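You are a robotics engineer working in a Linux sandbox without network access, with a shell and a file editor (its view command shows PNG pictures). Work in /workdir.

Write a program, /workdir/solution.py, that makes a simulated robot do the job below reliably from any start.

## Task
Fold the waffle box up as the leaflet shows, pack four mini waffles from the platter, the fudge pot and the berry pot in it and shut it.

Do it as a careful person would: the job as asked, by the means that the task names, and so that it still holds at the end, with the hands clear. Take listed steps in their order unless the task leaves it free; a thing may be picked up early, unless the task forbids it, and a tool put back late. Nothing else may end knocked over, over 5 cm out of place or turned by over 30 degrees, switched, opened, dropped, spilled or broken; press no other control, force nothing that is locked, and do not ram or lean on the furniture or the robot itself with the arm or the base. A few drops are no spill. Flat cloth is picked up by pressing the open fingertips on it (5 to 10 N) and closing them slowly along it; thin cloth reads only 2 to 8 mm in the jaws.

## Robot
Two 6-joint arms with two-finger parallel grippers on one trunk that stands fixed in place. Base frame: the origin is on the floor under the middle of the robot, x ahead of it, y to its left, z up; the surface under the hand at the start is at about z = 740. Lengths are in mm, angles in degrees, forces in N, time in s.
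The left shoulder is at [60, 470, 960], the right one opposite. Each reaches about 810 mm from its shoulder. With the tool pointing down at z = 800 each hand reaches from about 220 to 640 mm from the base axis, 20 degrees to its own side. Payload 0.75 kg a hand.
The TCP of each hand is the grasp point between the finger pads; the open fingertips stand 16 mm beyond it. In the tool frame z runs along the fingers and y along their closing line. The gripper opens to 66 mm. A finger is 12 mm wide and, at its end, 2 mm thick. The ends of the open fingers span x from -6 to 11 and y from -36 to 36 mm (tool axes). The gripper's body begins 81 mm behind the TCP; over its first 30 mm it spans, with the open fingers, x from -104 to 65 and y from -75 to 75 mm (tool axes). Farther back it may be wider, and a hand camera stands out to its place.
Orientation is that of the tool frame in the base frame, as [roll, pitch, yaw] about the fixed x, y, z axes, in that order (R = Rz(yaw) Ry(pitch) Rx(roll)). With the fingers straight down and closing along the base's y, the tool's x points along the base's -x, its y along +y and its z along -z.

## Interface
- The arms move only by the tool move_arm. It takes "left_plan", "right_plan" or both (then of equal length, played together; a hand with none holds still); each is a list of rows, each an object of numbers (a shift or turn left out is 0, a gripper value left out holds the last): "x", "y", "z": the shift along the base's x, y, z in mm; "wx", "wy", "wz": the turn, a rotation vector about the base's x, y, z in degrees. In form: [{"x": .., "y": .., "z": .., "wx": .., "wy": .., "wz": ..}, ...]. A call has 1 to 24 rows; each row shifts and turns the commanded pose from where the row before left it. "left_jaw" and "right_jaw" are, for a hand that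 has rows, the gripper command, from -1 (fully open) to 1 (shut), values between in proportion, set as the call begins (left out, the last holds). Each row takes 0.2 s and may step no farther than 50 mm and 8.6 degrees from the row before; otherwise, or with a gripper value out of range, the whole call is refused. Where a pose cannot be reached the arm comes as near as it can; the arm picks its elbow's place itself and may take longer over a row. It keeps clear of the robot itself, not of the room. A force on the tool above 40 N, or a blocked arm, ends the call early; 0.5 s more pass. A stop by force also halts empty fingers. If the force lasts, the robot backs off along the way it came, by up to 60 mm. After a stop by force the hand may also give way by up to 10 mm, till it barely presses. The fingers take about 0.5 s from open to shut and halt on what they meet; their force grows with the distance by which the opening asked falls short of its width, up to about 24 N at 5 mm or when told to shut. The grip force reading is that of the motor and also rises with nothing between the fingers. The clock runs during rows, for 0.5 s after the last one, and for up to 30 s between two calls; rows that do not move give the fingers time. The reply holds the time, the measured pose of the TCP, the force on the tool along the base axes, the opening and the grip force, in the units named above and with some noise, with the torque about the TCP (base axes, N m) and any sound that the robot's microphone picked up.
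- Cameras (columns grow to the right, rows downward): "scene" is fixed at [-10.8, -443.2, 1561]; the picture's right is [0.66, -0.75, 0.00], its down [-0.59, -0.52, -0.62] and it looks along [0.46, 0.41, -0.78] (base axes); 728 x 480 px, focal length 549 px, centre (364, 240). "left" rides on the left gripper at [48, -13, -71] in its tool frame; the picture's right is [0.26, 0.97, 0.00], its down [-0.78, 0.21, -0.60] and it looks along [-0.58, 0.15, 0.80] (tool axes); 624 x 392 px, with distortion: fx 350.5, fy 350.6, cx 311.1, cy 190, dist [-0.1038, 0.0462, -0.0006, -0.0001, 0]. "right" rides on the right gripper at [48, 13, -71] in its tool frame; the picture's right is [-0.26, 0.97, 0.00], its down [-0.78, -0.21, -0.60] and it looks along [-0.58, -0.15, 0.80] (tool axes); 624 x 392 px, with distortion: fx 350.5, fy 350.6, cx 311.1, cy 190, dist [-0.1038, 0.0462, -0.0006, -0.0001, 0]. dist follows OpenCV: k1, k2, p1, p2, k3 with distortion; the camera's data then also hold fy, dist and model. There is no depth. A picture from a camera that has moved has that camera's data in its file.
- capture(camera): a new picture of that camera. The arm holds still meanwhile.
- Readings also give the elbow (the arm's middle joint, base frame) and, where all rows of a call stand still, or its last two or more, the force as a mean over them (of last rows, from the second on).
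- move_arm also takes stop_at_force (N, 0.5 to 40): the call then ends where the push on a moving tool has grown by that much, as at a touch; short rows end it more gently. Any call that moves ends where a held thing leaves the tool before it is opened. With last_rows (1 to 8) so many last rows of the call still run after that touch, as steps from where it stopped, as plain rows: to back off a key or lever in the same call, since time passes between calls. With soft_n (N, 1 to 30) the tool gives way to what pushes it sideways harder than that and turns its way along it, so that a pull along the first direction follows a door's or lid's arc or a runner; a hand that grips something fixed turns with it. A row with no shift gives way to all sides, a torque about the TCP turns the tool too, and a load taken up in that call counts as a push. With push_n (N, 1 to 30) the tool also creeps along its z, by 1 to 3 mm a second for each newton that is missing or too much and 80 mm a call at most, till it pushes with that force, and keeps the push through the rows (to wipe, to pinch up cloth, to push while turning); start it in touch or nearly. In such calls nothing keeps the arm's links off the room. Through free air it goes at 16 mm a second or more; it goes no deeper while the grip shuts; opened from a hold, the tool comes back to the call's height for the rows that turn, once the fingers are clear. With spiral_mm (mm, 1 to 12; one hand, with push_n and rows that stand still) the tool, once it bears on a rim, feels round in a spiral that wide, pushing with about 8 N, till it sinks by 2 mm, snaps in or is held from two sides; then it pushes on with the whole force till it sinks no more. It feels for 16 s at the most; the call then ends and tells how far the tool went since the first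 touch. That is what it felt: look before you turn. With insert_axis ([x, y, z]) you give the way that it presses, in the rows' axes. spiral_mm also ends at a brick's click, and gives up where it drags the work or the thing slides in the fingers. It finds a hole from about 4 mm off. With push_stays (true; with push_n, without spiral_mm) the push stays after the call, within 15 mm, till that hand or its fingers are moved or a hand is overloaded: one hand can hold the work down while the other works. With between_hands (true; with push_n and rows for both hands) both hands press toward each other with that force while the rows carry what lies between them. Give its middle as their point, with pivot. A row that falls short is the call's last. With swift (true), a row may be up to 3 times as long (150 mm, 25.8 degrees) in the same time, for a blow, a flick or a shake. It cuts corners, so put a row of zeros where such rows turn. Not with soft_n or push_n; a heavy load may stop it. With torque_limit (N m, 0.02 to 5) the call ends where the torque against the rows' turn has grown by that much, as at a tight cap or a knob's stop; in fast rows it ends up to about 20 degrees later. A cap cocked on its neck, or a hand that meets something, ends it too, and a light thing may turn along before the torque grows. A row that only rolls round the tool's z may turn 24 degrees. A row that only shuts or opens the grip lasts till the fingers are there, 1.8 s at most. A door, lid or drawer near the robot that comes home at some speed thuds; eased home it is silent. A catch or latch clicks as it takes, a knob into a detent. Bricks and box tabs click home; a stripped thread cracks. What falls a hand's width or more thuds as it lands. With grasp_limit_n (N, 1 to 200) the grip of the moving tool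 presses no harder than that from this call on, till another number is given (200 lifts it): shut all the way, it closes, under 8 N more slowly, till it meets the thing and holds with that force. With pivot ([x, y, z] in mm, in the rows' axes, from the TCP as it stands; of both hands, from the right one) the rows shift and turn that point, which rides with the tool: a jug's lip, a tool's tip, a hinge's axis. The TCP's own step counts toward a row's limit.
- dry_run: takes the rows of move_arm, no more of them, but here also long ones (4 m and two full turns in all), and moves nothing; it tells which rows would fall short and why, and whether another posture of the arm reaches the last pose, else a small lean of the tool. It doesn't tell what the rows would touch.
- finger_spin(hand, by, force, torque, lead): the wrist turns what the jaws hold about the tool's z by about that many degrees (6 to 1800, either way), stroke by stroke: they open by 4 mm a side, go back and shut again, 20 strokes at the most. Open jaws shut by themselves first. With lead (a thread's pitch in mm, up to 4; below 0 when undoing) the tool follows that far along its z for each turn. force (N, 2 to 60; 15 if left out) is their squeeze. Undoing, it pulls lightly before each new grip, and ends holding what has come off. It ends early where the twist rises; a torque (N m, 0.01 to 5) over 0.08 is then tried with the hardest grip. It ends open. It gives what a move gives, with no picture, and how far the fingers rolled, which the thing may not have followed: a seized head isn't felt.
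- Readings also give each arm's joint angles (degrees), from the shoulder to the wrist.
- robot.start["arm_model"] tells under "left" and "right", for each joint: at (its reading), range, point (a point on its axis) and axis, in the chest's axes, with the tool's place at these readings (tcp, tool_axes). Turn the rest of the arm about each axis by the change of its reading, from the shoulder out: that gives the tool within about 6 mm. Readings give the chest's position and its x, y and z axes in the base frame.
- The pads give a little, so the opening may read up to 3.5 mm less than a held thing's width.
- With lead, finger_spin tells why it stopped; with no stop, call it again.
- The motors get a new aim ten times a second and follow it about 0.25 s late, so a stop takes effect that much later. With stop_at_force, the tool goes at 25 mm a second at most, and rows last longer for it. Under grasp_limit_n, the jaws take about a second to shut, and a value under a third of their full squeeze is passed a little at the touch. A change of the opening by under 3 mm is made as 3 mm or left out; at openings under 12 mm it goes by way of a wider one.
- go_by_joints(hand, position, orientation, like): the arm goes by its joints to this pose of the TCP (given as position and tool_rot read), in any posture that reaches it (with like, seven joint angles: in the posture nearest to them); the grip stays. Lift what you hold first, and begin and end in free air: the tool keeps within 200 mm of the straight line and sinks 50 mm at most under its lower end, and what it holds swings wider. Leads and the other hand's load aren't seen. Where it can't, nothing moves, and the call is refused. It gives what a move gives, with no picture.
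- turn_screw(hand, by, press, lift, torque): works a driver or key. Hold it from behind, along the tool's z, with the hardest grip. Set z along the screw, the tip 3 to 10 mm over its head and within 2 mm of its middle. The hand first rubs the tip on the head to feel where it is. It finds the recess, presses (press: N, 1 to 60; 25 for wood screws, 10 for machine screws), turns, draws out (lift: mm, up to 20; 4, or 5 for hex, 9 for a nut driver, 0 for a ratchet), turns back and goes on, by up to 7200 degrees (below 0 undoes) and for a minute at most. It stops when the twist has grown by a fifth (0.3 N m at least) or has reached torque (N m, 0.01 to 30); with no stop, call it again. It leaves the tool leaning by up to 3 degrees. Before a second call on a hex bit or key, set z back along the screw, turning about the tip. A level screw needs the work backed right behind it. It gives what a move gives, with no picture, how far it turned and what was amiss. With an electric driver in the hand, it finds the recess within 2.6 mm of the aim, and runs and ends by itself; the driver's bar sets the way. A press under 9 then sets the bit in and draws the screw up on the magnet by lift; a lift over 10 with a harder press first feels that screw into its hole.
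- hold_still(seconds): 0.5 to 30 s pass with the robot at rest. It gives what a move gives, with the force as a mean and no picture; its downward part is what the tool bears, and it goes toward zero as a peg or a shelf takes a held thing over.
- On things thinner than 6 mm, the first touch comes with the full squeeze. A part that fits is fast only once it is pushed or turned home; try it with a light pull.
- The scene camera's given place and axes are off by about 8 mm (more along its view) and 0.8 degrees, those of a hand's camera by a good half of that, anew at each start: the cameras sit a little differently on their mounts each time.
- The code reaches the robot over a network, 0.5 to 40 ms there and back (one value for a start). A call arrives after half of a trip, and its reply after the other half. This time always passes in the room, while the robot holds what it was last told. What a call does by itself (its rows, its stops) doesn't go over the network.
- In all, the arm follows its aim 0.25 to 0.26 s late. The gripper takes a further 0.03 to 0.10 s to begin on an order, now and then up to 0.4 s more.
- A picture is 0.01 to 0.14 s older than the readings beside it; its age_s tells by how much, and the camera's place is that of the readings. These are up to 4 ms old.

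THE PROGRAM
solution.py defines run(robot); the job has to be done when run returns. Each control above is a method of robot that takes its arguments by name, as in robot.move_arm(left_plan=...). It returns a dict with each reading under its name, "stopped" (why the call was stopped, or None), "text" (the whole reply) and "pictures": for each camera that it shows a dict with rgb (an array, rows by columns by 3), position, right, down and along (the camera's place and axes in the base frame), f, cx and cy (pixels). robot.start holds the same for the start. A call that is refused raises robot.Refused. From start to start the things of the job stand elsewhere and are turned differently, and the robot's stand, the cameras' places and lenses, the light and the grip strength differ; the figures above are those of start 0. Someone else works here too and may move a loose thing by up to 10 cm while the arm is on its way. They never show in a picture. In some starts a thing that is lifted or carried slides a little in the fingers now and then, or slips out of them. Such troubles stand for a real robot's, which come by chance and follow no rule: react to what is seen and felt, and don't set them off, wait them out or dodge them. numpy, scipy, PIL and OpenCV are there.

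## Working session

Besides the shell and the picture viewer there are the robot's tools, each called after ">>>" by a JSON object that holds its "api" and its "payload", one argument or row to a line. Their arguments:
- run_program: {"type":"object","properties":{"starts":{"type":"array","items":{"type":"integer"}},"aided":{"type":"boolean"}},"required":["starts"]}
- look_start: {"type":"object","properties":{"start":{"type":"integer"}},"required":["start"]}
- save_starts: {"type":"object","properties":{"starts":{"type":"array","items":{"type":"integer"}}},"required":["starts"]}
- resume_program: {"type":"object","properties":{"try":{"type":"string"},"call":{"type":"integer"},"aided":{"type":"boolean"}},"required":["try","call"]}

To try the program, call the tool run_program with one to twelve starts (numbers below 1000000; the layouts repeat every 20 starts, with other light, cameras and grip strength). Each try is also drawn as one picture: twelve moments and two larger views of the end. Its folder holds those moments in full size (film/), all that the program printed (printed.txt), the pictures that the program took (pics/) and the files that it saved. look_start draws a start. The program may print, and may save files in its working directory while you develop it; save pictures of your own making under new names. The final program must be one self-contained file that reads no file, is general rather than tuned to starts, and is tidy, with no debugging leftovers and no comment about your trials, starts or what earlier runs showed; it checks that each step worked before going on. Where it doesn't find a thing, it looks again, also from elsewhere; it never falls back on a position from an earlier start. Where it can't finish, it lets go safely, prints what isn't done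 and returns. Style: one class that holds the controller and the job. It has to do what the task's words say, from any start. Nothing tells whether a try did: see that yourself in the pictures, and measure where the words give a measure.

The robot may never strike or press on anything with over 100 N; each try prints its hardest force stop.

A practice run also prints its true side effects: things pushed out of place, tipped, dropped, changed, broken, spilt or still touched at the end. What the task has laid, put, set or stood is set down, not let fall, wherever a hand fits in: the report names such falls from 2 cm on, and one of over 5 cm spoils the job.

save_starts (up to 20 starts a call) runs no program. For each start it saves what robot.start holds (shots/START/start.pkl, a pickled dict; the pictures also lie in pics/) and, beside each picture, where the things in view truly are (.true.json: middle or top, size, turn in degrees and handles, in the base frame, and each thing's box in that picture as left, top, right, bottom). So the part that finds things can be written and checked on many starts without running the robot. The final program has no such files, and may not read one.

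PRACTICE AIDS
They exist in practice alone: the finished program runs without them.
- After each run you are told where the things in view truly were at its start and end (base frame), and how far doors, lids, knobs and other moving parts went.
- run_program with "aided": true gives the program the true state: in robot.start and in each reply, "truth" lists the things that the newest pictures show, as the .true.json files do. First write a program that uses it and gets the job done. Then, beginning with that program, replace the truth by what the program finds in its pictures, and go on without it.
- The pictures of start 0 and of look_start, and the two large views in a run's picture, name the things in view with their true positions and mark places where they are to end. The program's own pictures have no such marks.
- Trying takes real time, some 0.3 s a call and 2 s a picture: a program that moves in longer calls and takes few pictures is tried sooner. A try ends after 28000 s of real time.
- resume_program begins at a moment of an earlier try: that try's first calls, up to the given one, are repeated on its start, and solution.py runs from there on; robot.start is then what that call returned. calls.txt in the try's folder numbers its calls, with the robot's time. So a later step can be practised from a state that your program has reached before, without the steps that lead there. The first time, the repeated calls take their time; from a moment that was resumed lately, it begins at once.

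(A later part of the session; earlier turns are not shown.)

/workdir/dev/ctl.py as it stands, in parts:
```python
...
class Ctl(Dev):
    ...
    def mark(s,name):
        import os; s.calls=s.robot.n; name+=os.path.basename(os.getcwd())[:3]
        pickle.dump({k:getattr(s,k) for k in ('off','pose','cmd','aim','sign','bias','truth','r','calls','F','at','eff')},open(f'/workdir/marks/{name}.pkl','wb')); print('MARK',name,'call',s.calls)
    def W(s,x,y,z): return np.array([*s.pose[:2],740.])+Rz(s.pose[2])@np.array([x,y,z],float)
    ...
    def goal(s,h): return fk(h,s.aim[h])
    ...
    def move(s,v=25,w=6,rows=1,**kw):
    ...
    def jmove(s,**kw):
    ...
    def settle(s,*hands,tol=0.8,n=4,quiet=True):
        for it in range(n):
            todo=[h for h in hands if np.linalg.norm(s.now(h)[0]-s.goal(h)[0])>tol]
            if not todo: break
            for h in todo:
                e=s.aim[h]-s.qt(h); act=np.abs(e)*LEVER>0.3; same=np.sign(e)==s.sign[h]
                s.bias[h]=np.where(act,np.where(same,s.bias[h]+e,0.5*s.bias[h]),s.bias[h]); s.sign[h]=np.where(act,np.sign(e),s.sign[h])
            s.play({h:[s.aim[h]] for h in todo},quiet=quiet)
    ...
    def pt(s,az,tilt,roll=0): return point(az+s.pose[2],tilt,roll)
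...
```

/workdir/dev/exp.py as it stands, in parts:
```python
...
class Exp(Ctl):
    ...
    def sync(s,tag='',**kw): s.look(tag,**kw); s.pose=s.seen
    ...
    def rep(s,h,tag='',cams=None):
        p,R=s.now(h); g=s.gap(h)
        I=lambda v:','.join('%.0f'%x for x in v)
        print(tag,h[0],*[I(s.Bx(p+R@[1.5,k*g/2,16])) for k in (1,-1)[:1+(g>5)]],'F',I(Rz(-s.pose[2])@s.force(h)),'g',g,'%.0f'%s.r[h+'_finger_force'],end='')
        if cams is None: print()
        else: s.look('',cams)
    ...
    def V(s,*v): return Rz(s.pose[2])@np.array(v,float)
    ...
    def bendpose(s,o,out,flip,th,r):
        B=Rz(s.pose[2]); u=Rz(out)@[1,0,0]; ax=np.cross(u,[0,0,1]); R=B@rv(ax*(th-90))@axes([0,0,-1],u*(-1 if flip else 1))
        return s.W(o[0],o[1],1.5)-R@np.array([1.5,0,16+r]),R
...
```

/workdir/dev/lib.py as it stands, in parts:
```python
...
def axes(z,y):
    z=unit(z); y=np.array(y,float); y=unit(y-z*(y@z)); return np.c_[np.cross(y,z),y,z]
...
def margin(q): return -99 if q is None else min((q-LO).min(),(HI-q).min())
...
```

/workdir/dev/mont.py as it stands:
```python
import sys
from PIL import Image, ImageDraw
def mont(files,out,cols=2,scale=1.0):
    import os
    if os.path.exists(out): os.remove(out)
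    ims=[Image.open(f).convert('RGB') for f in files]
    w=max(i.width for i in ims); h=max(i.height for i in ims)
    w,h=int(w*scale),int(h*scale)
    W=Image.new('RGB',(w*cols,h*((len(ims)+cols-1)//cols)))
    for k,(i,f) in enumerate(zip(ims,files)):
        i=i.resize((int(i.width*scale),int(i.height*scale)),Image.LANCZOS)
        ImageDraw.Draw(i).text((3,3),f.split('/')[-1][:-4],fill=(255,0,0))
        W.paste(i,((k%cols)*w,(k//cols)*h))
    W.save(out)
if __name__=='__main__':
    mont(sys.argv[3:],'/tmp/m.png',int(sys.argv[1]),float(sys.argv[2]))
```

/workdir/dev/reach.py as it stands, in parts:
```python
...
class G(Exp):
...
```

```bash
cd /workdir; cat dev/boxmodel.py dev/fit.py dev/cam.py dev/reach.py; cat dev/t3.py; ls runs | tail -5; ls runs/043_start3 runs/043_start3/pics | head -40
```

```text
import numpy as np
from scipy.spatial.transform import Rotation as Rot
# panel: parent, hinge point (flat, mid-plane), hinge axis, polygon (flat)
def mirror(poly): return [(-x,y) for x,y in poly][::-1]
side=[(91.7,-93.2),(143.2,-93.2),(143.2,93.2),(91.7,93.2)]
fear=[(95.4,-93.2),(95.4,-152.5),(131,-152.5),(141,-133),(141,-93.2)]
bear=[(x,-y) for x,y in fear][::-1]
wing=[(87.3,154),(97,158),(107,165),(116,175),(130.4,201),(130.4,308),(87.3,323)]
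PANELS={
 'floor':(None,None,None,[(-91.7,-96.7),(91.7,-96.7),(91.7,96.7),(-91.7,96.7)]),
 'right side':('floor',(91.7,0),(0,-1),side),
 'left side':('floor',(-91.7,0),(0,1),mirror(side)),
 'right front ear':('right side',(118,-93.2),(-1,0),fear),
 'left front ear':('left side',(-118,-93.2),(-1,0),mirror(fear)),
 'right back ear':('right side',(118,93.2),(1,0),bear),
 'left back ear':('left side',(-118,93.2),(1,0),mirror(bear)),
 'front wall':('floor',(0,-96.7),(-1,0),[(-93,-96.7),(-93,-147.6),(93,-147.6),(93,-96.7)]),
 'wall top':('front wall',(0,-147.6),(-1,0),[(-89,-147.6),(-89,-154.4),(89,-154.4),(89,-147.6)]),
 'inner wall':('wall top',(0,-154.4),(-1,0),[(-89,-154.4),(-86.3,-204.5),(-68,-204.5),(-66,-207.5),(-34,-207.5),(-32,-204.5),(32,-204.5),(34,-207.5),(66,-207.5),(68,-204.5),(86.3,-204.5),(89,-154.4)]),
 'back wall':('floor',(0,96.7),(1,0),[(-91.5,96.7),(91.5,96.7),(91.5,147.8),(-91.5,147.8)]),
 'lid':('back wall',(0,147.8),(1,0),[(-87.3,147.8),(87.3,147.8),(87.3,330.6),(-87.3,330.6)]),
 'lid flap':('lid',(0,330.6),(1,0),[(-83,330.6),(83,330.6),(71,374),(-71,374)]),
 'right lid wing':('lid',(87.3,240),(0,-1),wing),
 'left lid wing':('lid',(-87.3,240),(0,1),mirror(wing)),
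}
def frames(ctr,yaw,ang={},R0=None):
    T={}
    for n,(par,hp,ax,poly) in PANELS.items():
        if par is None:
            T[n]=(Rot.from_euler('z',yaw,degrees=True).as_matrix() if R0 is None else R0,np.array([ctr[0],ctr[1],741.5 if len(ctr)<3 else ctr[2]]))
        else:
            R,t=T[par]; h=np.array([*hp,0.]); Q=Rot.from_rotvec(np.radians(ang.get(n,0))*np.array([*ax,0.])).as_matrix()
            T[n]=(R@Q,t+R@(h-Q@h))
    return T
def polys(ctr,yaw,ang={},dz=1.5):
    T=frames(ctr,yaw,ang)
    return {n:np.array([[x,y,dz] for x,y in PANELS[n][3]])@T[n][0].T+T[n][1] for n in T}
def draw(c,ps,project,col=(255,0,0),im=None):
    import cv2
    im=c['rgb'].copy() if im is None else im
    for n,P in ps.items():
        Q=np.concatenate([np.linspace(P[i],P[(i+1)%len(P)],12) for i in range(len(P))])
        d=Q-c['position']; z=d@c['along']; ok=(z>20)&(np.hypot(d@c['right'],d@c['down'])<1.3*z)
        uv=project(c,Q)
        for i in range(len(Q)-1):
            if ok[i] and ok[i+1]: cv2.line(im,tuple(np.round(uv[i]*16).astype(int)),tuple(np.round(uv[i+1]*16).astype(int)),col,1,cv2.LINE_AA,4)
    return im
import numpy as np, cv2, pickle
from lib import *
from cam import project
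from scipy.ndimage import map_coordinates
HALF=[(0,-202.6),(32,-202.6),(34,-205.6),(66,-205.6),(68,-202.6),(86,-202.6),(88.8,-154.4),None,(95.4,-152.4),(130.3,-152.4),(140.6,-132.5),(140.6,-93.2),None,(142.5,-93.2),(142.5,93.2),None,(140.6,93.2),(140.6,132.5),(130.3,152.4),(95.4,152.4),None,(97.7,157.8),(107.7,165),(116.3,175.4),(130,201.7),(130,307.2),(87.3,323.7),None,(82.3,331),(70.4,374),(0,374)]
def outline(half=HALF,step=4):
    P=[];N=[];I=[]
    for i,(a,b) in enumerate(zip(half,half[1:])):
        if a is None or b is None: continue
        a=np.array(a,float); b=np.array(b,float); L=np.linalg.norm(b-a)
        if L<6: continue
        n=max(1,int((L-3)/step)); t=(b-a)/L
        for k in range(n):
            f=(1.5+(L-3)*(k+.5)/n)/L
            p=a+(b-a)*f
            for m in (1,-1):
                P.append((m*p[0],p[1],0)); N.append((m*t[1],-t[0],0)); I.append((i,f))
    return np.array(P),np.array(N),np.array(I)
def maps(rgb):
    f=cv2.GaussianBlur(rgb.astype(np.float32),(0,0),0.7); s=f.sum(2)+1
    c=(f[...,0]-f[...,1])/s; v=s/3
    bright=v>70
    green=bright&(c<-0.04); card=bright&((f[...,0]-f[...,2])/s>0.07)&(c>0)
    cg=np.median(c[green]) if green.sum()>50 else -0.1; cc=np.median(c[card]) if card.sum()>50 else 0.05
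    return (c-cg)/(cc-cg), v/np.median(v[card|green])
def search(M,uv,nn,reach):
    k,v=M; t=np.arange(-reach-3,reach+3.01,0.5 if reach<8 else 1.); st=t[1]-t[0]; m=int(3/st)
    Q=uv[:,None,:]+t[None,:,None]*nn[:,None,:]
    ok=(Q[...,0]>=1)&(Q[...,0]<k.shape[1]-2)&(Q[...,1]>=1)&(Q[...,1]<k.shape[0]-2)
    Qf=Q.astype(np.float32)
    K=cv2.remap(k,Qf[...,0],Qf[...,1],cv2.INTER_LINEAR); V=cv2.remap(v,Qf[...,0],Qf[...,1],cv2.INTER_LINEAR)
    i=np.arange(m,len(t)-m-1)
    a,b=K[:,i-m],K[:,i+1+m]
    good=(K[:,i]>=0.5)&(K[:,i+1]<0.5)&(a>0.75)&(a<1.7)&(b<0.35)&ok[:,i-m]&ok[:,i+1+m]&(V[:,i-m]>0.55)&(V[:,i+1+m]>0.5)
    pos=t[i]+st*(K[:,i]-0.5)/np.where(good,K[:,i]-K[:,i+1],1)
    j=np.argmin(np.where(good,np.abs(pos),1e9),1); r=np.arange(len(uv))
    return pos[r,j],good[r,j]
def moved(c,x):
    Q=rv(x[3:]); d=dict(c); d['position']=c['position']+x[:3]
    for k in ('right','down','along'): d[k]=Q@c[k]
    return d
def observe(c,M,P,N,reach):
    P=P.copy(); P[:,2]=np.where(((c['position']-P)*N).sum(1)>0,740,743)
    d=P-c['position']; z=d@c['along']; vis=(z>20)&(np.hypot(d@c['right'],d@c['down'])<1.25*z)
    idx=np.nonzero(vis)[0]; P=P[idx]; N=N[idx]; T=np.cross([0,0,1.],N)
    uv=project(c,P); t=project(c,P+T)-uv; t/=np.linalg.norm(t,axis=1)[:,None]; nn=np.c_[t[:,1],-t[:,0]]
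    nn*=np.sign(((project(c,P+N)-uv)*nn).sum(1))[:,None]
    off,ok=search(M,uv,nn,reach)
    return P[ok],(uv+off[:,None]*nn)[ok],nn[ok],idx[ok]
def fitcam(c,P,N,sig=(15,15,15,4,4,4)):
    M=maps(c['rgb']); x=np.zeros(6); sig=np.array(sig,float)
    for reach in (45,35,25,15,8,5,3,3):
        p,uv,nn,idx=observe(moved(c,x),M,P,N,reach)
        f=lambda x:((project(moved(c,x),p)-uv)*nn).sum(1)
        for it in range(3):
            r=f(x); J=np.stack([(f(x+e*1e-2)-r)/1e-2 for e in np.eye(6)],1)
            s=max(0.5,reach/5); w=1/(1+(r/s)**2)/s**2/4
            H=J.T@(J*w[:,None])+np.diag(1/sig**2); x=x-np.linalg.solve(H,J.T@(w*r)+x/sig**2)
    r=f(x)
    return x,np.linalg.inv(H),r,(p,uv,nn,idx)
import numpy as np, json, cv2
from PIL import Image
def load(path):
    d=json.load(open(path[:-4]+'.json'))
    for k in ('position','right','down','along','dist'):
        if k in d: d[k]=np.array(d[k],float)
    d['rgb']=np.array(Image.open(path).convert('RGB'))
    return d
def project(c,P):
    P=np.asarray(P,float)-c['position']
    z=P@c['along']; x=P@c['right']/z; y=P@c['down']/z
    if 'dist' in c:
        k1,k2,p1,p2,k3=c['dist']; r2=x*x+y*y; g=1+k1*r2+k2*r2*r2+k3*r2**3
        x,y=x*g+2*p1*x*y+p2*(r2+2*x*x), y*g+p1*(r2+2*y*y)+2*p2*x*y
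    return np.stack([c['cx']+c['f']*x,c['cy']+c.get('fy',c['f'])*y],-1)
def rectify(c,ctr,yaw,z,xr,yr,s):
    # rows: box x descending ; cols: box y descending
    xs=np.arange(xr[1],xr[0],-1/s); ys=np.arange(yr[1],yr[0],-1/s)
    X,Y=np.meshgrid(xs,ys,indexing='ij'); a=np.radians(yaw)
    P=np.stack([ctr[0]+X*np.cos(a)-Y*np.sin(a),ctr[1]+X*np.sin(a)+Y*np.cos(a),np.full_like(X,z)],-1)
    uv=project(c,P).astype(np.float32)
    return cv2.remap(c['rgb'],uv[...,0],uv[...,1],cv2.INTER_CUBIC)
def rays(c,uv):
    uv=np.atleast_2d(np.array(uv,float))
    K=np.array([[c['f'],0,c['cx']],[0,c.get('fy',c['f']),c['cy']],[0,0,1]])
    n=cv2.undistortPoints(uv[:,None,:],K,np.array(c.get('dist',np.zeros(5)),float))[:,0]
    return n[:,:1]*c['right']+n[:,1:]*c['down']+c['along']
def plane_view(c,o,ex,ey,xr,yr,s):
    X,Y=np.meshgrid(np.arange(xr[0],xr[1],1/s),np.arange(yr[1],yr[0],-1/s))
    uv=project(c,o+X[...,None]*ex+Y[...,None]*ey).astype(np.float32)
    im=cv2.remap(c['rgb'],uv[...,0],uv[...,1],cv2.INTER_CUBIC)
    im=(255*(im/255.)**0.55).astype(np.uint8)
    for x in range(int(np.ceil(xr[0]/10))*10,xr[1],10):
        r=int((x-xr[0])*s); im[:,r]=im[:,r]*0.6+np.array([100,0,0]); cv2.putText(im,str(x),(r,12),0,0.35,(255,0,0))
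    for y in range(int(np.ceil(yr[0]/10))*10+10,yr[1],10):
        r=int((yr[1]-y)*s); im[r]=im[r]*0.6+np.array([100,0,0]); cv2.putText(im,str(y),(0,r),0,0.35,(255,0,0))
    return im
import sys,json,glob; sys.path.insert(0,'/workdir/dev')
from exp import *
class G(Exp):
    def __init__(s,pose): s.pose=pose
def slack(h,p,R):
    q=ik(h,p,R); return margin(q)
L=[]
for S in range(20):
    t=[x for x in json.load(open(f'/workdir/shots/{S}/pics/000_scene.true.json')) if x['name']=='waffle box'] if 0 else None
    r=pickle.load(open(f'/workdir/shots/{S}/start.pkl','rb'))
    f=glob.glob(f'/workdir/shots/{S}/**/*scene*.true.json',recursive=True)[0]; j=json.load(open(f)); j=j if isinstance(j,list) else j[[k for k in j if isinstance(j[k],list)][0]]
    b=[x for x in j if x['name']=='waffle box'][0]; L.append((b['centre'][0],b['centre'][1],b['yaw']))
if __name__=='__main__':
  for S,pose in enumerate(L):
    g=G(pose); out=[]
    for h,y,flip in (('left',40,True),('left',75,True),('right',-40,False),('right',-75,False)):
        out.append([int(slack(h,*g.pinchpose(h,(-91.7,y),180,9,3,a,60,flip))) for a in (0,25,38)])
    print(S,pose,out)
import sys; sys.path.insert(0,'/workdir/dev')
from fit import *
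exec(open('/workdir/dev/t2.py').read().split('for run in out:')[0].split("from scipy.optimize import least_squares")[1])
from scipy import sparse
P0,N0,I=outline(); nseg=len(HALF)
rows=[];rhs=[]; runs=list(out)
# params: per run 3 (blank) + per arm 12 ; flex 6 ; bias 1 ; segs 2*nseg
NP=2*(3+24)+6+1+2*nseg; blocks=[]
for ri,run in enumerate(runs):
  L=pickle.load(open(f'/workdir/runs/{run}/log.pkl','rb')); yaw=(-14,1)[ri]
  for k,h,x,C,e,(p,uv,nn,idx) in out[run]:
    if h=='scene': continue
    c,r=L[k][1],L[k][2]; q=np.delete(np.array(r[h+'_joint angles']),2); pp=np.array(r[h+'_position']); R=R_of(r[h+'_tool_rot']); q=ik(h,pp,R,q)
    blocks.append((ri,h,c,q,pp,R,grav(h,q),p,uv,nn,idx,N0[idx]@Rz(yaw).T))
def camera(b,th):
    ri,h,c,q,pp,R,g=b[:7]; o=ri*27+3+12*(h=='right'); t=th[o:o+12]
    p1,R1=fk(h,q+t[:6]+th[54:60]*g); p0,R0=fk(h,q); p1=p1+pp-p0
    d=dict(c); d['position']=p1+R1@(R.T@(c['position']-pp)+t[6:9]); Q=R1@rv(t[9:])@R.T
    for k in ('right','down','along'): d[k]=Q@c[k]
    return d
def res(b,th):
    ri=b[0]; p,uv,nn,idx,N=b[7:]; i=I[idx,0].astype(int); f=I[idx,1]
    p=p+N*(th[61+2*i]*(1-f)+th[62+2*i]*f)[:,None]; w=th[ri*27:ri*27+3]
    p=(p-[475,56,0])@Rz(w[2]).T+[475+w[0],56+w[1],0]
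    return ((project(camera(b,th),p)-uv)*nn).sum(1)+th[60]
prior=np.r_[([.3,.3,.3]+([3]*6+[4]*3+[.6]*3)*2)*2,[.01,.01,.1,1,1,.01],1,[2]*(2*nseg)]
th=np.zeros(NP)
for it in range(6):
    H=np.diag(1/prior**2); g=th/prior**2; E=[]
    for b in blocks:
        r=res(b,th); E.append(r); o=b[0]*27; cols=list(range(o,o+3))+list(range(o+3+12*(b[1]=='right'),o+15+12*(b[1]=='right')))+list(range(54,61))+[61+2*i+j for i in set(I[b[10],0].astype(int)) for j in (0,1)]
        J=np.zeros((len(r),NP))
        for cc in cols:
            t=th.copy(); t[cc]+=1e-2; J[:,cc]=(res(b,t)-r)/1e-2
        s=[20,5,1,.5,.3,.3][it]; w=1/(1+(r/s)**2)/s**2/4; H+=J.T@(J*w[:,None]); g+=J.T@(w*r)
    th-=np.linalg.solve(H,g); print(it,np.median(np.abs(np.concatenate(E))))
for ri in (0,1): print(th[ri*27:ri*27+3],'\n',th[ri*27+3:ri*27+15],'\n',th[ri*27+15:ri*27+27])
print('flex',th[54:60],'bias',th[60])
for i in sorted(set(I[:,0].astype(int))): print(HALF[i],HALF[i+1],th[61+2*i:63+2*i])
pickle.dump(th,open('/tmp/th.pkl','wb'))
039_start3
040_start3
041_start3
042_start3
043_start3
runs/043_start3:
calls.txt
film
film.png
pics
printed.txt
solution.py

runs/043_start3/pics:
261_scene.json
261_scene.png
270_right.json
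270_right.png
271_scene.json
271_scene.png
273_right.json
273_right.png
274_scene.json
274_scene.png
276_right.json
276_right.png
277_scene.json
277_scene.png
287_right.json
287_right.png
288_scene.json
288_scene.png
292_right.json
292_right.png
293_scene.json
293_scene.png
295_right.json
295_right.png
296_scene.json
296_scene.png
298_right.json
298_right.png
299_scene.json
299_scene.png
301_right.json
```

View /workdir/start0/pics/000_scene.png

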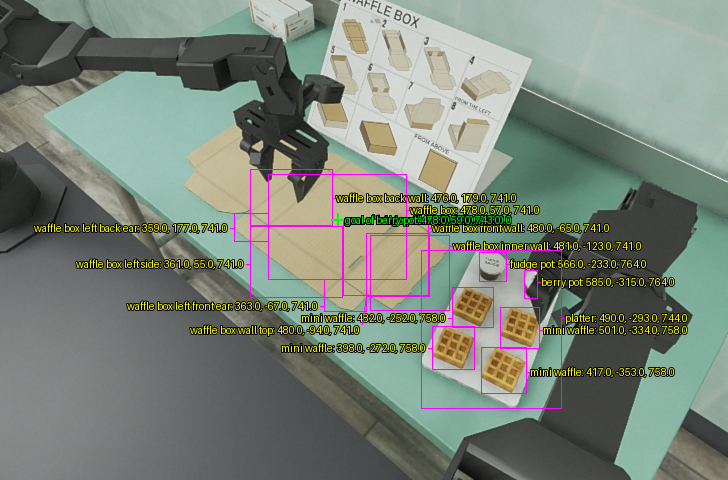

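```bash
cd /workdir; cat > solution.py <<'E'
import sys; sys.path.insert(0,'/workdir/dev')
from exp import *
def run(robot):
    d=Exp(robot,'/workdir/marks/f043.pkl'); cams=['right','scene']
    h='right'; X=0
    def C(al): a=np.radians(al); return np.array([-96.7-57.5*np.cos(a),1.5+57.5*np.sin(a)])
    def K(al,t,r=8):
        y,z=C(al); p,R=d.bendpose((X,y),-90,True,90+t,r); return p+[0,0,z-1.5],R
    d.at[h]=np.array([1.5,0,16])
    d.move(right=(d.goal(h)[0]+[0,0,50],None),right_jaw=1-36/33,F={h:(0,0,0)})
    d.move(right=K(0,-8,90)); d.move(right=K(0,-8,8)); d.move(right=K(0,0,8),right_jaw=1,rows=4); d.rep(h,'clamp',cams)
    d.move(right=[K(a,min(a*.7,28)) for a in np.linspace(0,48,7)],v=8); d.rep(h,'carried',cams)
    d.robot.hold_still(seconds=15)
    d.move(right=[K(a,a*.5) for a in (40,32,24)],v=8); d.move(right=K(24,12),right_jaw=1-36/33,rows=3); d.move(right=K(24,12,80),right_jaw=-1); d.sync('rest',cams=cams)
    d.mark('g')
    def A(y,z,t,g):
        R=d.pt(90,t,0)@Rz(90); R=R if R[0,0]*d.goal(h)[1][0,0]>0 else R@Rz(180)
        at=np.array([1.5,-np.sign((d.V(0,1,1))@R[:,1])*(g/2),16]); d.at[h]=at
        return d.W(X,y,z)-R@at,R
    def O(al,r): a=np.radians(al); return -96.7-r*np.cos(a)-1.5*np.sin(a),1.5+r*np.sin(a)-1.5*np.cos(a)
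    d.move(right=A(-185,70,30,66)); d.move(right=A(-175,10,45,66)); d.move(right=A(-145,8,45,66),v=8); d.rep(h,'under',cams)
    for al in (30,50,70,86):
        a=np.radians(al); d.move(right=A(*O(al,45),45,66),F={h:d.V(0,np.sin(a),np.cos(a))*2.5},v=6); d.rep(h,al,cams)
    d.mark('h')
E
```

```text
(no output)
```

>>> {"api": "resume_program", "payload": {
  "try": "043_start3",
  "call": 280,
  "aided": true
}}

```text
start 3: the program ran to its end; ended at 443 s after 32 calls; force stops 0; side effects: wx box is still touched; wx box front is still touched; picture: runs/044_start3/film.png
truly, at the start (base frame, mm): waffle box middle [473.0, 55.0, 741.0], turned -14.0 degrees; mini waffle middle [399.0, -221.0, 758.0], turned -96.0 degrees; waffle box inside top [473.0, 56.0, 743.0], turned -14.0 degrees; mini waffle middle [387.0, -305.0, 758.0], turned -101.0 degrees; mini waffle middle [472.0, -317.0, 758.0], turned -95.0 degrees; mini waffle middle [484.0, -234.0, 758.0], turned -100.0 degrees; fudge pot middle [569.0, -246.0, 764.0], turned -89.0 degrees; berry pot middle [557.0, -329.0, 764.0], turned -109.0 degrees; waffle box left side middle [359.0, 84.0, 741.0], turned to 0.0 degrees (shut 90.0, open 0.0); waffle box left front ear middle [329.0, -35.0, 741.0], turned to -0.0 degrees (shut 90.0, open 0.0); platter middle [477.0, -275.0, 744.0], turned -98.0 degrees; waffle box front wall middle [442.0, -64.0, 741.0], turned to -0.0 degrees (shut 90.0, open 0.0); waffle box wall top middle [435.0, -92.0, 741.0], turned to -0.0 degrees (shut 90.0, open 0.0); waffle box inner wall middle [428.0, -119.0, 741.0], turned to 0.0 degrees (shut 90.0, open 0.0); waffle box left back ear middle [389.0, 202.0, 741.0], turned to 0.0 degrees (shut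 90.0, open 0.0); waffle box back wall middle [503.0, 173.0, 741.0], turned to -0.0 degrees (shut 90.0, open 0.0)
truly, at the end (base frame, mm): waffle box middle [365.0, 66.0, 741.0], turned 0.0 degrees; mini waffle middle [399.0, -221.0, 758.0], turned -96.0 degrees; waffle box inside top [365.0, 68.0, 743.0], turned 0.0 degrees; mini waffle middle [387.0, -305.0, 758.0], turned -101.0 degrees; mini waffle middle [472.0, -317.0, 758.0], turned -95.0 degrees; mini waffle middle [484.0, -234.0, 758.0], turned -100.0 degrees; fudge pot middle [569.0, -246.0, 764.0], turned -89.0 degrees; berry pot middle [557.0, -329.0, 764.0], turned -109.0 degrees; waffle box inner wall middle [365.0, -16.0, 808.0], turned to 72.0 degrees (shut 90.0, open 0.0); waffle box wall top middle [365.0, -39.0, 795.0], turned to 4.3 degrees (shut 90.0, open 0.0); waffle box front wall middle [365.0, -34.0, 767.0], turned to 81.0 degrees (shut 90.0, open 0.0); waffle box back wall middle [366.0, 189.0, 741.0], turned to 0.2 degrees (shut 90.0, open 0.0); waffle box left side middle [267.0, 67.0, 766.0], turned to 76.1 degrees (shut 90.0, open 0.0); waffle box right side middle [464.0, 66.0, 766.0], turned to 72.5 degrees (shut 90.0, open 0.0); waffle box left back ear middle [268.0, 189.0, 766.0], turned to -0.9 degrees (shut 90.0, open 0.0); waffle box right back ear middle [465.0, 188.0, 766.0], turned to -0.8 degrees (shut 90.0, open 0.0)
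truly, parts that move: waffle box left side turns from 90 (shut) to 0 (open) degrees: 0 at the start, 0 to 76.1 on the way, 76.1 at the end; waffle box left front ear turns from 90 (shut) to 0 (open) degrees: -0 at the start, -0 to 86.9 on the way, 86.9 at the end; waffle box front wall turns from 90 (shut) to 0 (open) degrees: -0 at the start, -0 to 81 on the way, 81 at the end; waffle box wall top turns from 90 (shut) to 0 (open) degrees: -0 at the start, -0 to 12.9 on the way, 4.3 at the end; waffle box inner wall turns from 90 (shut) to 0 (open) degrees: 0 at the start, 0 to 130.2 on the way, 72 at the end; waffle box left back ear turns from 90 (shut) to 0 (open) degrees: 0 at the start, -1 to 0 on the way, -0.9 at the end; waffle box back wall turns from 90 (shut) to 0 (open) degrees: -0 at the start, -0 to 0.2 on the way, 0.2 at the end; waffle box right front ear turns from 90 (shut) to 0 (open) degrees: 80.1 at the start, 79.8 to 80.3 on the way, 80.3 at the end
clamp r -0,-151,13 F -1,-1,2 g 2.0 26   (366.0,66.2,-0.0|0) in=82 top=5 fw=2 Ffe=80 Nfe=83 N=76 F=72
carried r -1,-132,49 F -3,-7,-4 g 2.0 26   (365.4,66.2,-0.3|0) in=70 top=6 fw=42 Ffe=80 Nfe=83 N=76 F=72
  rest (365.2,66.4,-0.3|0) in=72 top=4 fw=22 N=76 F=72 Ffe=80 Nfe=83
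MARK g044 call 295
under r -2,-99,56 -2,-146,9 F -3,-3,2 g 66.1 0   (365.2,66.4,-0.3|0) in=72 top=4 fw=20 Nfe=83 Ffe=80 N=76 F=72
30 r -1,-90,71 -1,-136,24 F 1,-0,-4 g 66.1 0   (365.2,66.4,-0.3|0) in=72 top=4 fw=31 Nfe=83 Ffe=80 N=76 F=72
50 r -1,-82,81 -1,-128,34 F 1,-4,-3 g 66.1 1   (365.2,66.4,-0.3|0) in=72 top=4 fw=44 Ffe=80 Nfe=83 N=76 F=72
70 r -0,-68,90 -0,-114,43 F -3,-6,0 g 66.1 0   (365.2,66.4,-0.3|0) in=72 top=4 fw=65 Ffe=80 Nfe=83 N=76 F=72
86 r 0,-56,94 -0,-102,47 F -3,-6,2 g 66.1 0   (365.2,66.4,-0.3|0) in=72 top=4 fw=81 Nfe=87 N=76 F=72
MARK h044 call 312
```

```bash
cd /workdir; cat > solution.py <<'E'
import sys; sys.path.insert(0,'/workdir/dev')
from exp import *
def run(robot):
    d=Exp(robot,'/workdir/marks/h044.pkl'); cams=['right','scene']
    h='right'; X=0
    def A(y,z,t,g):
        R=d.pt(90,t,0)@Rz(90); R=R if R[0,0]*d.goal(h)[1][0,0]>0 else R@Rz(180)
        at=np.array([1.5,-np.sign((d.V(0,1,1))@R[:,1])*(g/2),16]); d.at[h]=at
        return d.W(X,y,z)-R@at,R
    for y,z,t,g,f in ((-101,45,44,58,2),(-101,45,42,51,2),(-100,44,38,45,2),(-99,42,24,42,1),(-99,36,10,37,0),(-99,30,2,31,0),(-99,25,0,24,0),(-99,22,0,17,0),(-99,22,0,8,0),(-99,22,0,0,0)):
        d.move(right=A(y,z,t,max(g,9)),right_jaw=1-g/33,F={h:d.V(0,f,-2 if 0<t<30 else 0)},v=6,w=4,rows=2); d.rep(h,g,cams)
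    d.mark('i')
E
```

```text
(no output)
```

>>> {"api": "resume_program", "payload": {
  "try": "044_start3",
  "call": 312,
  "aided": true
}}

```text
start 3: the program ran to its end; ended at 461 s after 30 calls; force stops 0; side effects: wx box is still touched; wx box roll is still touched; wx box inner is still touched; picture: runs/045_start3/film.png
truly, at the start (base frame, mm): waffle box middle [473.0, 55.0, 741.0], turned -14.0 degrees; mini waffle middle [399.0, -221.0, 758.0], turned -96.0 degrees; waffle box inside top [473.0, 56.0, 743.0], turned -14.0 degrees; mini waffle middle [387.0, -305.0, 758.0], turned -101.0 degrees; mini waffle middle [472.0, -317.0, 758.0], turned -95.0 degrees; mini waffle middle [484.0, -234.0, 758.0], turned -100.0 degrees; fudge pot middle [569.0, -246.0, 764.0], turned -89.0 degrees; berry pot middle [557.0, -329.0, 764.0], turned -109.0 degrees; waffle box left side middle [359.0, 84.0, 741.0], turned to 0.0 degrees (shut 90.0, open 0.0); waffle box left front ear middle [329.0, -35.0, 741.0], turned to -0.0 degrees (shut 90.0, open 0.0); platter middle [477.0, -275.0, 744.0], turned -98.0 degrees; waffle box front wall middle [442.0, -64.0, 741.0], turned to -0.0 degrees (shut 90.0, open 0.0); waffle box wall top middle [435.0, -92.0, 741.0], turned to -0.0 degrees (shut 90.0, open 0.0); waffle box inner wall middle [428.0, -119.0, 741.0], turned to 0.0 degrees (shut 90.0, open 0.0); waffle box left back ear middle [389.0, 202.0, 741.0], turned to 0.0 degrees (shut 90.0, open 0.0); waffle box back wall middle [503.0, 173.0, 741.0], turned to -0.0 degrees (shut 90.0, open 0.0)
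truly, at the end (base frame, mm): waffle box middle [366.0, 67.0, 741.0], turned 0.0 degrees; mini waffle middle [399.0, -221.0, 758.0], turned -96.0 degrees; waffle box inside top [366.0, 69.0, 743.0], turned 0.0 degrees; mini waffle middle [387.0, -305.0, 758.0], turned -101.0 degrees; mini waffle middle [472.0, -317.0, 758.0], turned -95.0 degrees; mini waffle middle [484.0, -234.0, 758.0], turned -100.0 degrees; fudge pot middle [569.0, -246.0, 764.0], turned -89.0 degrees; berry pot middle [557.0, -329.0, 764.0], turned -109.0 degrees; waffle box wall top middle [365.0, -27.0, 796.0], turned to 8.4 degrees (shut 90.0, open 0.0); waffle box inner wall middle [365.0, -2.0, 794.0], turned to 92.2 degrees (shut 90.0, open 0.0); waffle box front wall middle [365.0, -29.0, 767.0], turned to 91.6 degrees (shut 90.0, open 0.0); waffle box right front ear middle [432.0, -20.0, 771.0], turned to 102.4 degrees (shut 90.0, open 0.0); waffle box back wall middle [366.0, 190.0, 741.0], turned to 0.2 degrees (shut 90.0, open 0.0); waffle box left front ear middle [299.0, -22.0, 771.0], turned to 97.5 degrees (shut 90.0, open 0.0); waffle box left side middle [270.0, 67.0, 767.0], turned to 80.9 degrees (shut 90.0, open 0.0); waffle box right side middle [461.0, 67.0, 767.0], turned to 82.1 degrees (shut 90.0, open 0.0)
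truly, parts that move: waffle box left side turns from 90 (shut) to 0 (open) degrees: 0 at the start, 0 to 80.9 on the way, 80.9 at the end; waffle box left front ear turns from 90 (shut) to 0 (open) degrees: -0 at the start, -0 to 97.5 on the way, 97.5 at the end; waffle box front wall turns from 90 (shut) to 0 (open) degrees: -0 at the start, -0 to 92 on the way, 91.6 at the end; waffle box wall top turns from 90 (shut) to 0 (open) degrees: -0 at the start, -0 to 8.4 on the way, 8.4 at the end; waffle box inner wall turns from 90 (shut) to 0 (open) degrees: 0 at the start, 0 to 92.2 on the way, 92.2 at the end; waffle box left back ear turns from 90 (shut) to 0 (open) degrees: 0 at the start, -1 to 0 on the way, -1 at the end; waffle box back wall turns from 90 (shut) to 0 (open) degrees: -0 at the start, -0 to 0.2 on the way, 0.2 at the end; waffle box right front ear turns from 90 (shut) to 0 (open) degrees: 79.8 at the start, 79.8 to 103.2 on the way, 102.4 at the end
58 r 1,-59,87 1,-101,46 F -2,-5,2 g 58.3 0   (365.2,66.4,-0.3|0) in=70 top=4 fw=83 Ffe=88 Nfe=88 N=76 F=73
51 r 1,-63,80 1,-101,46 F -2,-5,2 g 51.3 1   (365.2,66.4,-0.3|0) in=70 top=3 fw=83 Ffe=87 Nfe=88 N=76 F=73
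45 r 1,-63,76 1,-99,47 F -2,-4,2 g 45.5 0   (365.2,66.4,-0.3|0) in=70 top=4 fw=86 Ffe=91 Nfe=88 N=76 F=73
42 r 1,-58,69 1,-96,51 F -4,-7,10 g 42.6 0   (365.2,66.4,-0.3|0) in=71 top=6 fw=92 Ffe=101 Nfe=95 N=77 F=75
37 r 2,-56,65 2,-93,57 F -9,-15,24 g 37.7 2   (365.2,66.6,-0.3|0) in=76 top=8 fw=92 Ffe=103 Nfe=97 N=77 F=76
31 r 2,-56,62 3,-92,59 F -9,-14,27 g 36.5 14   (365.2,66.6,-0.3|0) in=81 top=8 fw=92 Ffe=103 Nfe=97 N=78 F=78
24 r 2,-57,60 3,-92,59 F -10,-14,30 g 35.1 22   (365.2,66.6,-0.3|0) in=83 top=8 fw=92 Ffe=103 Nfe=97 N=78 F=78
17 r 3,-65,60 3,-92,59 F -7,-9,27 g 27.0 26   (365.2,66.8,-0.1|0) top=8 in=86 fw=92 Ffe=103 Nfe=98 N=79 F=79
8 r 3,-71,60 3,-93,59 F -6,-7,26 g 21.8 26   (365.2,67.0,-0.1|0) top=8 in=87 fw=92 Ffe=103 Nfe=98 N=80 F=80
0 r 3,-77,59 3,-92,59 F -8,-11,25 g 15.1 26   (365.4,67.2,-0.1|0) top=8 in=92 fw=92 Ffe=102 Nfe=98 N=81 F=82
MARK i045 call 342
```

```bash
cd /workdir; ls runs/045_start3/pics | head -30 | tr '\n' ' '; python3 dev/mont.py 2 1 $(ls runs/045_start3/pics/*right.png | sed -n '3p;5p;10p') $(ls runs/045_start3/pics/*scene.png | sed -n '10p')
```

```text
351_scene.json 351_scene.png 353_right.json 353_right.png 354_scene.json 354_scene.png 356_right.json 356_right.png 357_scene.json 357_scene.png 359_right.json 359_right.png 360_scene.json 360_scene.png 362_right.json 362_right.png 363_scene.json 363_scene.png 365_right.json 365_right.png 366_scene.json 366_scene.png 368_right.json 368_right.png 369_scene.json 369_scene.png 371_right.json 371_right.png 372_scene.json 372_scene.png 
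```

View /tmp/m.png

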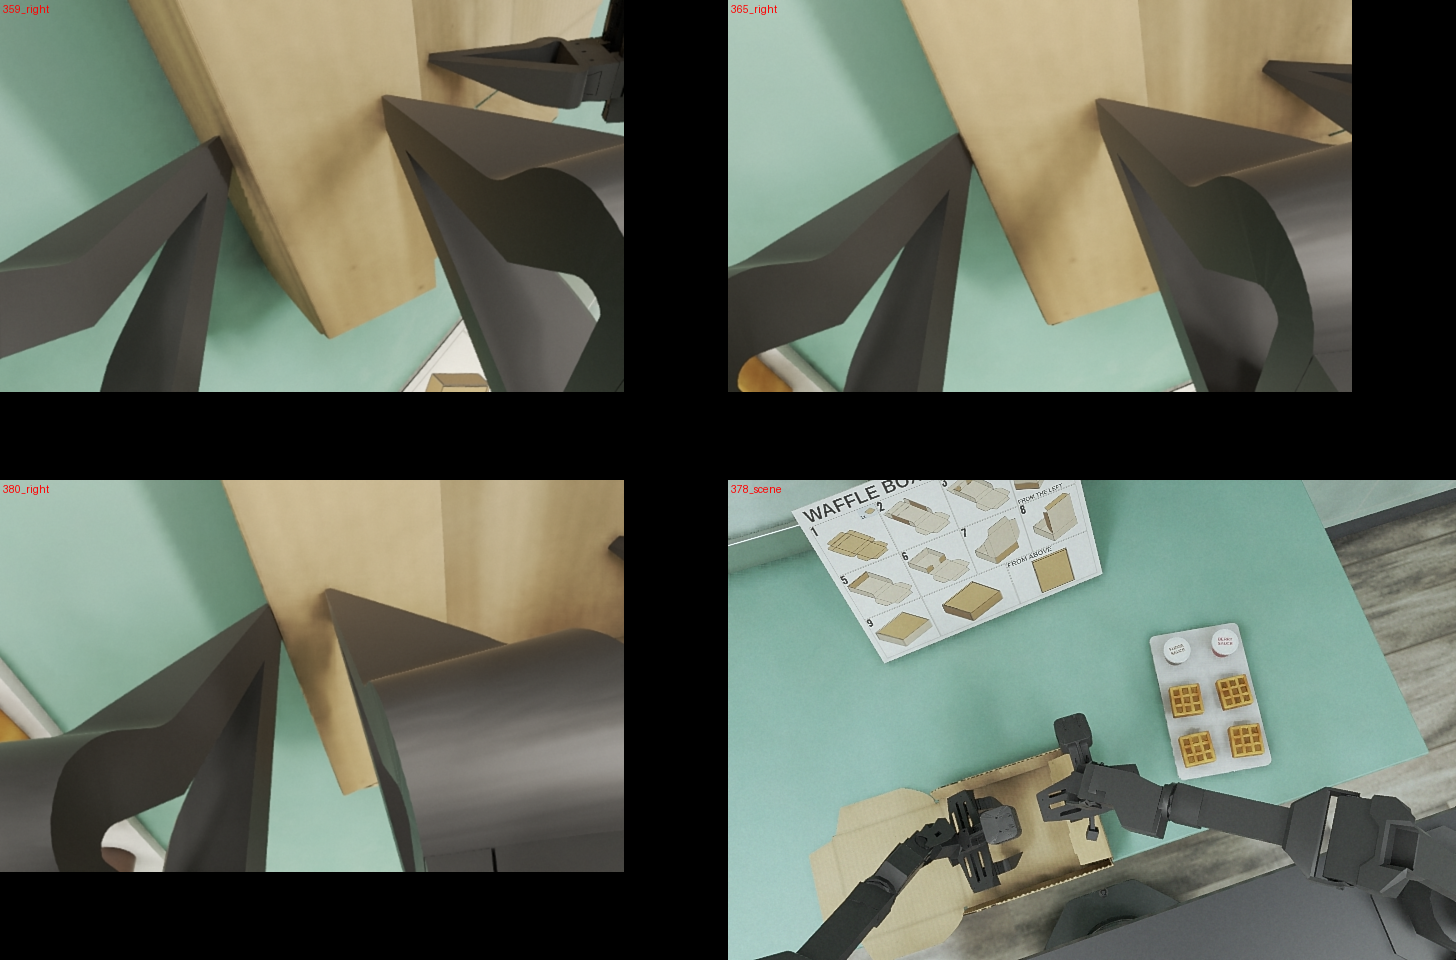

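```bash
cd /workdir; cat >> dev/exp.py <<'E'
    def forkpose(s,h,o,out,flip,th,r,t,g,zo=0):
        """outer fingertip on the outer face of a panel standing at th, r from the hinge; tool tilted t inward"""
        B=Rz(s.pose[2]); u=Rz(out)@[1,0,0]; ax=np.cross(u,[0,0,1]); sg=-1 if flip else 1; R=B@rv(ax*t)@axes([0,0,-1],u*sg)
        Q=rv(ax*th); n=Q@[0,0,-1]; p=np.array([o[0],o[1],1.5+zo])+Q@u*r+n*1.5
        s.at[h]=np.array([1.5,sg*g/2,16]); s.n=-B@n
        return s.W(*p)-R@s.at[h],R
    def overbend(s,h,o,out,flip,r,A,T,tag='',cams=None,t=40,g=12,f=4):
        B=lambda a,r=r:s.bendpose(o,out,flip,a,r); K=lambda a,t=t,g=g:s.forkpose(h,o,out,flip,a,r,t,g)
        s.move(**{h:[B(a) for a in np.linspace(90,90+t,6)[1:]]},w=5,F={h:(0,0,-5)}); s.rep(h,tag+' bent',cams)
        s.move(**{h:K(92+t),h+'_jaw':1-g/33},rows=2,F={h:s.n*f})
        s.move(**{h:[K(a) for a in np.linspace(92+t,A,4)[1:]]},v=5,F={h:s.n*f}); s.rep(h,tag+' over',cams); s.settle(h); s.rep(h,tag+' over',cams)
        s.robot.hold_still(seconds=T)
        s.move(**{h:[K(a,min(t,a-90)) for a in np.linspace(A,.6*A,8)[1:]]},w=5,F={h:(0,0,0)})
        s.move(**{h:B(.6*A),h+'_jaw':1-25/33},rows=3); s.move(**{h:B(.6*A,90)})
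        if cams: s.sync(tag+' rest',cams=cams)
    def clamp(s,h,o,out,flip,r,th=90,g=30):
        B=lambda r:s.bendpose(o,out,flip,th,r); s.at[h]=np.array([1.5,0,16])
        s.jmove(**{h:B(100),h+'_jaw':1-g/33}); s.move(**{h:B(r)}); s.settle(h); s.move(**{h:B(r),h+'_jaw':1},rows=4)
    def unclamp(s,h,g=25):
        s.move(**{h:(None,None),h+'_jaw':1-g/33},rows=3,F={h:(0,0,0)}); p,R=s.goal(h); s.move(**{h:(p-R[:,2]*70,R)})
E
cat > solution.py <<'E'
import sys; sys.path.insert(0,'/workdir/dev')
from exp import *
def run(robot):
    d=Exp(robot,'/workdir/marks/a037.pkl'); cams=['left','scene']
    h='left'; d.sync('',cams=cams)
    for o,out,flip in (((91.7,70),0,False),((-91.7,70),180,True)):
        d.clamp(h,o,out,flip,30,83); d.rep(h,'clamp',cams)
        d.overbend(h,o,out,flip,30,153,30,'',cams)
    d.mark('a')
E
```

```text
(no output)
```

>>> {"api": "resume_program", "payload": {
  "try": "037_start3",
  "call": 119,
  "aided": true
}}

```text
start 3: the program ran to its end; ended at 290 s after 54 calls; force stops 0; side effects: none; picture: runs/046_start3/film.png
truly, at the start (base frame, mm): waffle box middle [473.0, 55.0, 741.0], turned -14.0 degrees; mini waffle middle [399.0, -221.0, 758.0], turned -96.0 degrees; waffle box inside top [473.0, 56.0, 743.0], turned -14.0 degrees; mini waffle middle [387.0, -305.0, 758.0], turned -101.0 degrees; mini waffle middle [472.0, -317.0, 758.0], turned -95.0 degrees; mini waffle middle [484.0, -234.0, 758.0], turned -100.0 degrees; fudge pot middle [569.0, -246.0, 764.0], turned -89.0 degrees; berry pot middle [557.0, -329.0, 764.0], turned -109.0 degrees; waffle box left side middle [359.0, 84.0, 741.0], turned to 0.0 degrees (shut 90.0, open 0.0); waffle box left front ear middle [329.0, -35.0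, 741.0], turned to -0.0 degrees (shut 90.0, open 0.0); platter middle [477.0, -275.0, 744.0], turned -98.0 degrees; waffle box front wall middle [442.0, -64.0, 741.0], turned to -0.0 degrees (shut 90.0, open 0.0); waffle box wall top middle [435.0, -92.0, 741.0], turned to -0.0 degrees (shut 90.0, open 0.0); waffle box inner wall middle [428.0, -119.0, 741.0], turned to 0.0 degrees (shut 90.0, open 0.0); waffle box left back ear middle [389.0, 202.0, 741.0], turned to 0.0 degrees (shut 90.0, open 0.0); waffle box back wall middle [503.0, 173.0, 741.0], turned to -0.0 degrees (shut 90.0, open 0.0)
truly, at the end (base frame, mm): waffle box middle [376.0, 78.0, 742.0], turned 1.0 degrees; mini waffle middle [399.0, -221.0, 758.0], turned -96.0 degrees; waffle box inside top [376.0, 79.0, 743.0], turned 1.0 degrees; mini waffle middle [387.0, -305.0, 758.0], turned -101.0 degrees; mini waffle middle [472.0, -317.0, 758.0], turned -95.0 degrees; mini waffle middle [484.0, -234.0, 758.0], turned -100.0 degrees; fudge pot middle [569.0, -246.0, 764.0], turned -89.0 degrees; berry pot middle [557.0, -329.0, 764.0], turned -109.0 degrees; waffle box left back ear middle [277.0, 198.0, 766.0], turned to -1.0 degrees (shut 90.0, open 0.0); waffle box left side middle [279.0, 77.0, 767.0], turned to 78.4 degrees (shut 90.0, open 0.0); waffle box back wall middle [374.0, 200.0, 742.0], turned to -0.1 degrees (shut 90.0, open 0.0); waffle box left lid wing middle [266.0, 319.0, 742.0], turned to 0.1 degrees (shut 90.0, open 0.0); waffle box left front ear middle [280.0, -46.0, 766.0], turned to -1.0 degrees (shut 90.0, open 0.0); waffle box right side middle [468.0, 78.0, 767.0], turned to 87.2 degrees (shut 90.0, open 0.0); waffle box lid middle [373.0, 317.0, 741.0], turned to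 0.1 degrees (shut 90.0, open 0.0); waffle box right back ear middle [474.0, 200.0, 767.0], turned to -13.3 degrees (shut 90.0, open 0.0)
truly, parts that move: waffle box left side turns from 90 (shut) to 0 (open) degrees: 0 at the start, 0 to 130.2 on the way, 78.4 at the end; waffle box left front ear turns from 90 (shut) to 0 (open) degrees: -0 at the start, -1.1 to -0 on the way, -1 at the end; waffle box front wall turns from 90 (shut) to 0 (open) degrees: -0 at the start, -0 to 0.1 on the way, 0 at the end; waffle box wall top turns from 90 (shut) to 0 (open) degrees: -0 at the start, -0 to -0 on the way, -0 at the end; waffle box inner wall turns from 90 (shut) to 0 (open) degrees: 0 at the start, 0 to 0 on the way, 0 at the end; waffle box left back ear turns from 90 (shut) to 0 (open) degrees: 0 at the start, -1.1 to 0 on the way, -1 at the end; waffle box back wall turns from 90 (shut) to 0 (open) degrees: -0 at the start, -0.1 to 0.2 on the way, -0.1 at the end; waffle box right back ear turns from 90 (shut) to 0 (open) degrees: -1 at the start, -28 to -1 on the way, -13.3 at the end
   (374.3,75.3,0.2|0) F=82 N=80
clamp l 97,69,33 F 5,-4,0 g 2.0 26   (373.4,75.1,-0.1|0) F=82 N=80
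 bent l 73,70,25 F -2,0,10 g 2.0 26   (374.0,76.4,0.1|0) F=130 N=80
 over l 71,70,22 60,70,13 F 2,-0,11 g 13.6 4   (373.0,76.4,0.1|0) Fbe=-2 F=137 N=80 Ffe=-2
 over l 68,70,19 57,70,10 F 2,4,18 g 14.5 7   (372.6,76.4,0.1|0) Fbe=-16 F=144 N=80 Ffe=-16
   rest (361.4,77.0,0.4|0) Fbe=-13 F=87 Ffe=-13 N=80
clamp l -94,70,30 F -0,-2,6 g 2.0 26   (361.4,77.2,0.3|0) N=82 F=87 Fbe=-13
 bent l -72,70,23 F -2,2,6 g 2.0 26   (361.2,77.4,0.3|0) N=130 F=87 Fbe=-13
 over l -58,72,7 -68,72,15 F -4,2,5 g 12.5 2   (378.6,77.4,-0.4|0) N=123 F=87 Fbe=-13
 over l -56,70,8 -65,70,16 F 5,-4,0 g 12.5 2   (391.4,75.6,-0.3|0) N=112 F=87 Fbe=-13
   rest (375.3,77.6,0.4|0) N=78 F=87 Fbe=-13
MARK a046 call 173
```

```bash
cd /workdir; cat >> dev/exp.py <<'E'
    def earpose(s,sx,sy,a,z,r=40,flip=1,lean=0):
        a=np.radians(a); u=np.array([-sx*np.sin(a),sy*np.cos(a),0])
        R=Rz(s.pose[2])@rv(np.cross([0,0,-1],u)*lean)@np.c_[flip*u,np.cross([0,0,-1],flip*u),[0,0,-1]]
        return s.W(*(np.array([sx*91.7,sy*93.2,z])+u*r))-R@np.array([1.5,0,16]),R
    def ear2(s,h,sx,sy,A=145,T=30,a0=0,z=33,flip=1,tag='',cams=None):
        P=lambda a,z=z:s.earpose(sx,sy,a,z,flip=flip); s.at[h]=np.array([1.5,0,16])
        s.jmove(**{h:P(a0,100),h+'_jaw':1-36/33}); s.move(**{h:P(a0)}); s.settle(h); s.move(**{h:P(a0),h+'_jaw':1},rows=4); s.rep(h,'clamp',cams)
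        for b0,b1 in ((a0,90),(90,A)):
            s.move(**{h:[P(a) for a in np.linspace(b0,b1,7)]},w=6); s.rep(h,f'{tag} {b1}',cams)
        s.robot.hold_still(seconds=T)
        s.move(**{h:[P(a) for a in np.linspace(A,.6*A,5)[1:]]},w=7); s.move(**{h:P(.6*A),h+'_jaw':1-22/33},rows=3); s.move(**{h:P(.6*A,100)})
        if cams: s.sync(tag+' rest',cams=cams)
E
cat > /tmp/r.py <<'E'
import sys; sys.path.insert(0,'/workdir/dev')
from reach import *
for pose in ((355,50,-8),(350,50,0),(365,50,-15),(374,75,0)):
    g=G(pose); print(pose)
    for sx in (1,-1):
        for flip in (1,-1):
            q=None; out=[]
            for a in (-10,45,90,145):
                q=ik('right',*g.earpose(sx,-1,a,33,flip=flip),q); out.append(None if q is None else (int(margin(q)),int(q[5])))
            print(' ear',sx,flip,out)
    for o,out,flip in (((91.7,70),0,False),((-91.7,70),180,True)):
        print(' side',out,[ (lambda q:None if q is None else q.round().astype(int).tolist())(ik('left',*g.bendpose(o,out,flip,a,33))) for a in (90,145)])
E
python3 /tmp/r.py
```

```text
(355, 50, -8)
 ear 1 1 [(22, -46), (24, 11), (21, 59), (12, 114)]
 ear 1 -1 [(23, 132), (-16, 191), (-64, 239), (-119, 294)]
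 ear -1 1 [(37, -5), (34, -64), (29, -109), (13, -161)]
 ear -1 -1 [(0, 174), (34, 115), (29, 69), (24, 18)]
 side 0 [[43, 49, 66, 0, 66, -55], [60, 41, 110, -104, 42, 55]]
 side 180 [[58, 27, 108, 0, 45, -40], [42, 64, 56, 28, 107, -60]]
(350, 50, 0)
 ear 1 1 [(18, -54), (22, 3), (19, 51), (9, 106)]
 ear 1 -1 [(19, 124), (-8, 183), (-56, 231), (-112, 287)]
 ear -1 1 [(38, -16), (35, -74), (30, -119), (4, -170)]
 ear -1 -1 [(11, 163), (35, 105), (30, 60), (26, 9)]
 side 0 [[43, 45, 73, 0, 62, -47], [63, 42, 108, -93, 47, 53]]
 side 180 [[61, 27, 108, 0, 46, -29], [41, 60, 66, 33, 100, -57]]
(365, 50, -15)
 ear 1 1 [(25, -39), (26, 19), (22, 66), (14, 121)]
 ear 1 -1 [(25, 139), (-24, 199), (-71, 246), (-126, 301)]
 ear -1 1 [(35, 2), (33, -56), (28, -102), (20, -154)]
 ear -1 -1 [(-2, -177), (-62, -237), (-107, -282), (-160, -335)]
 side 0 [[43, 53, 57, 0, 70, -62], [57, 41, 110, -115, 37, 57]]
 side 180 [[55, 27, 107, 0, 46, -50], [42, 70, 44, 24, 116, -63]]
(374, 75, 0)
 ear 1 1 [(9, -54), (13, 3), (9, 50), None]
 ear 1 -1 [(9, 124), (-8, 183), (-56, 231), None]
 ear -1 1 [(33, -17), (29, -75), (24, -119), (3, -171)]
 ear -1 -1 [(12, 162), (29, 104), (24, 59), (19, 8)]
 side 0 [[39, 45, 72, 0, 62, -51], [58, 41, 111, -99, 45, 55]]
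 side 180 [[56, 26, 110, 0, 45, -34], [37, 60, 64, 31, 102, -59]]
```

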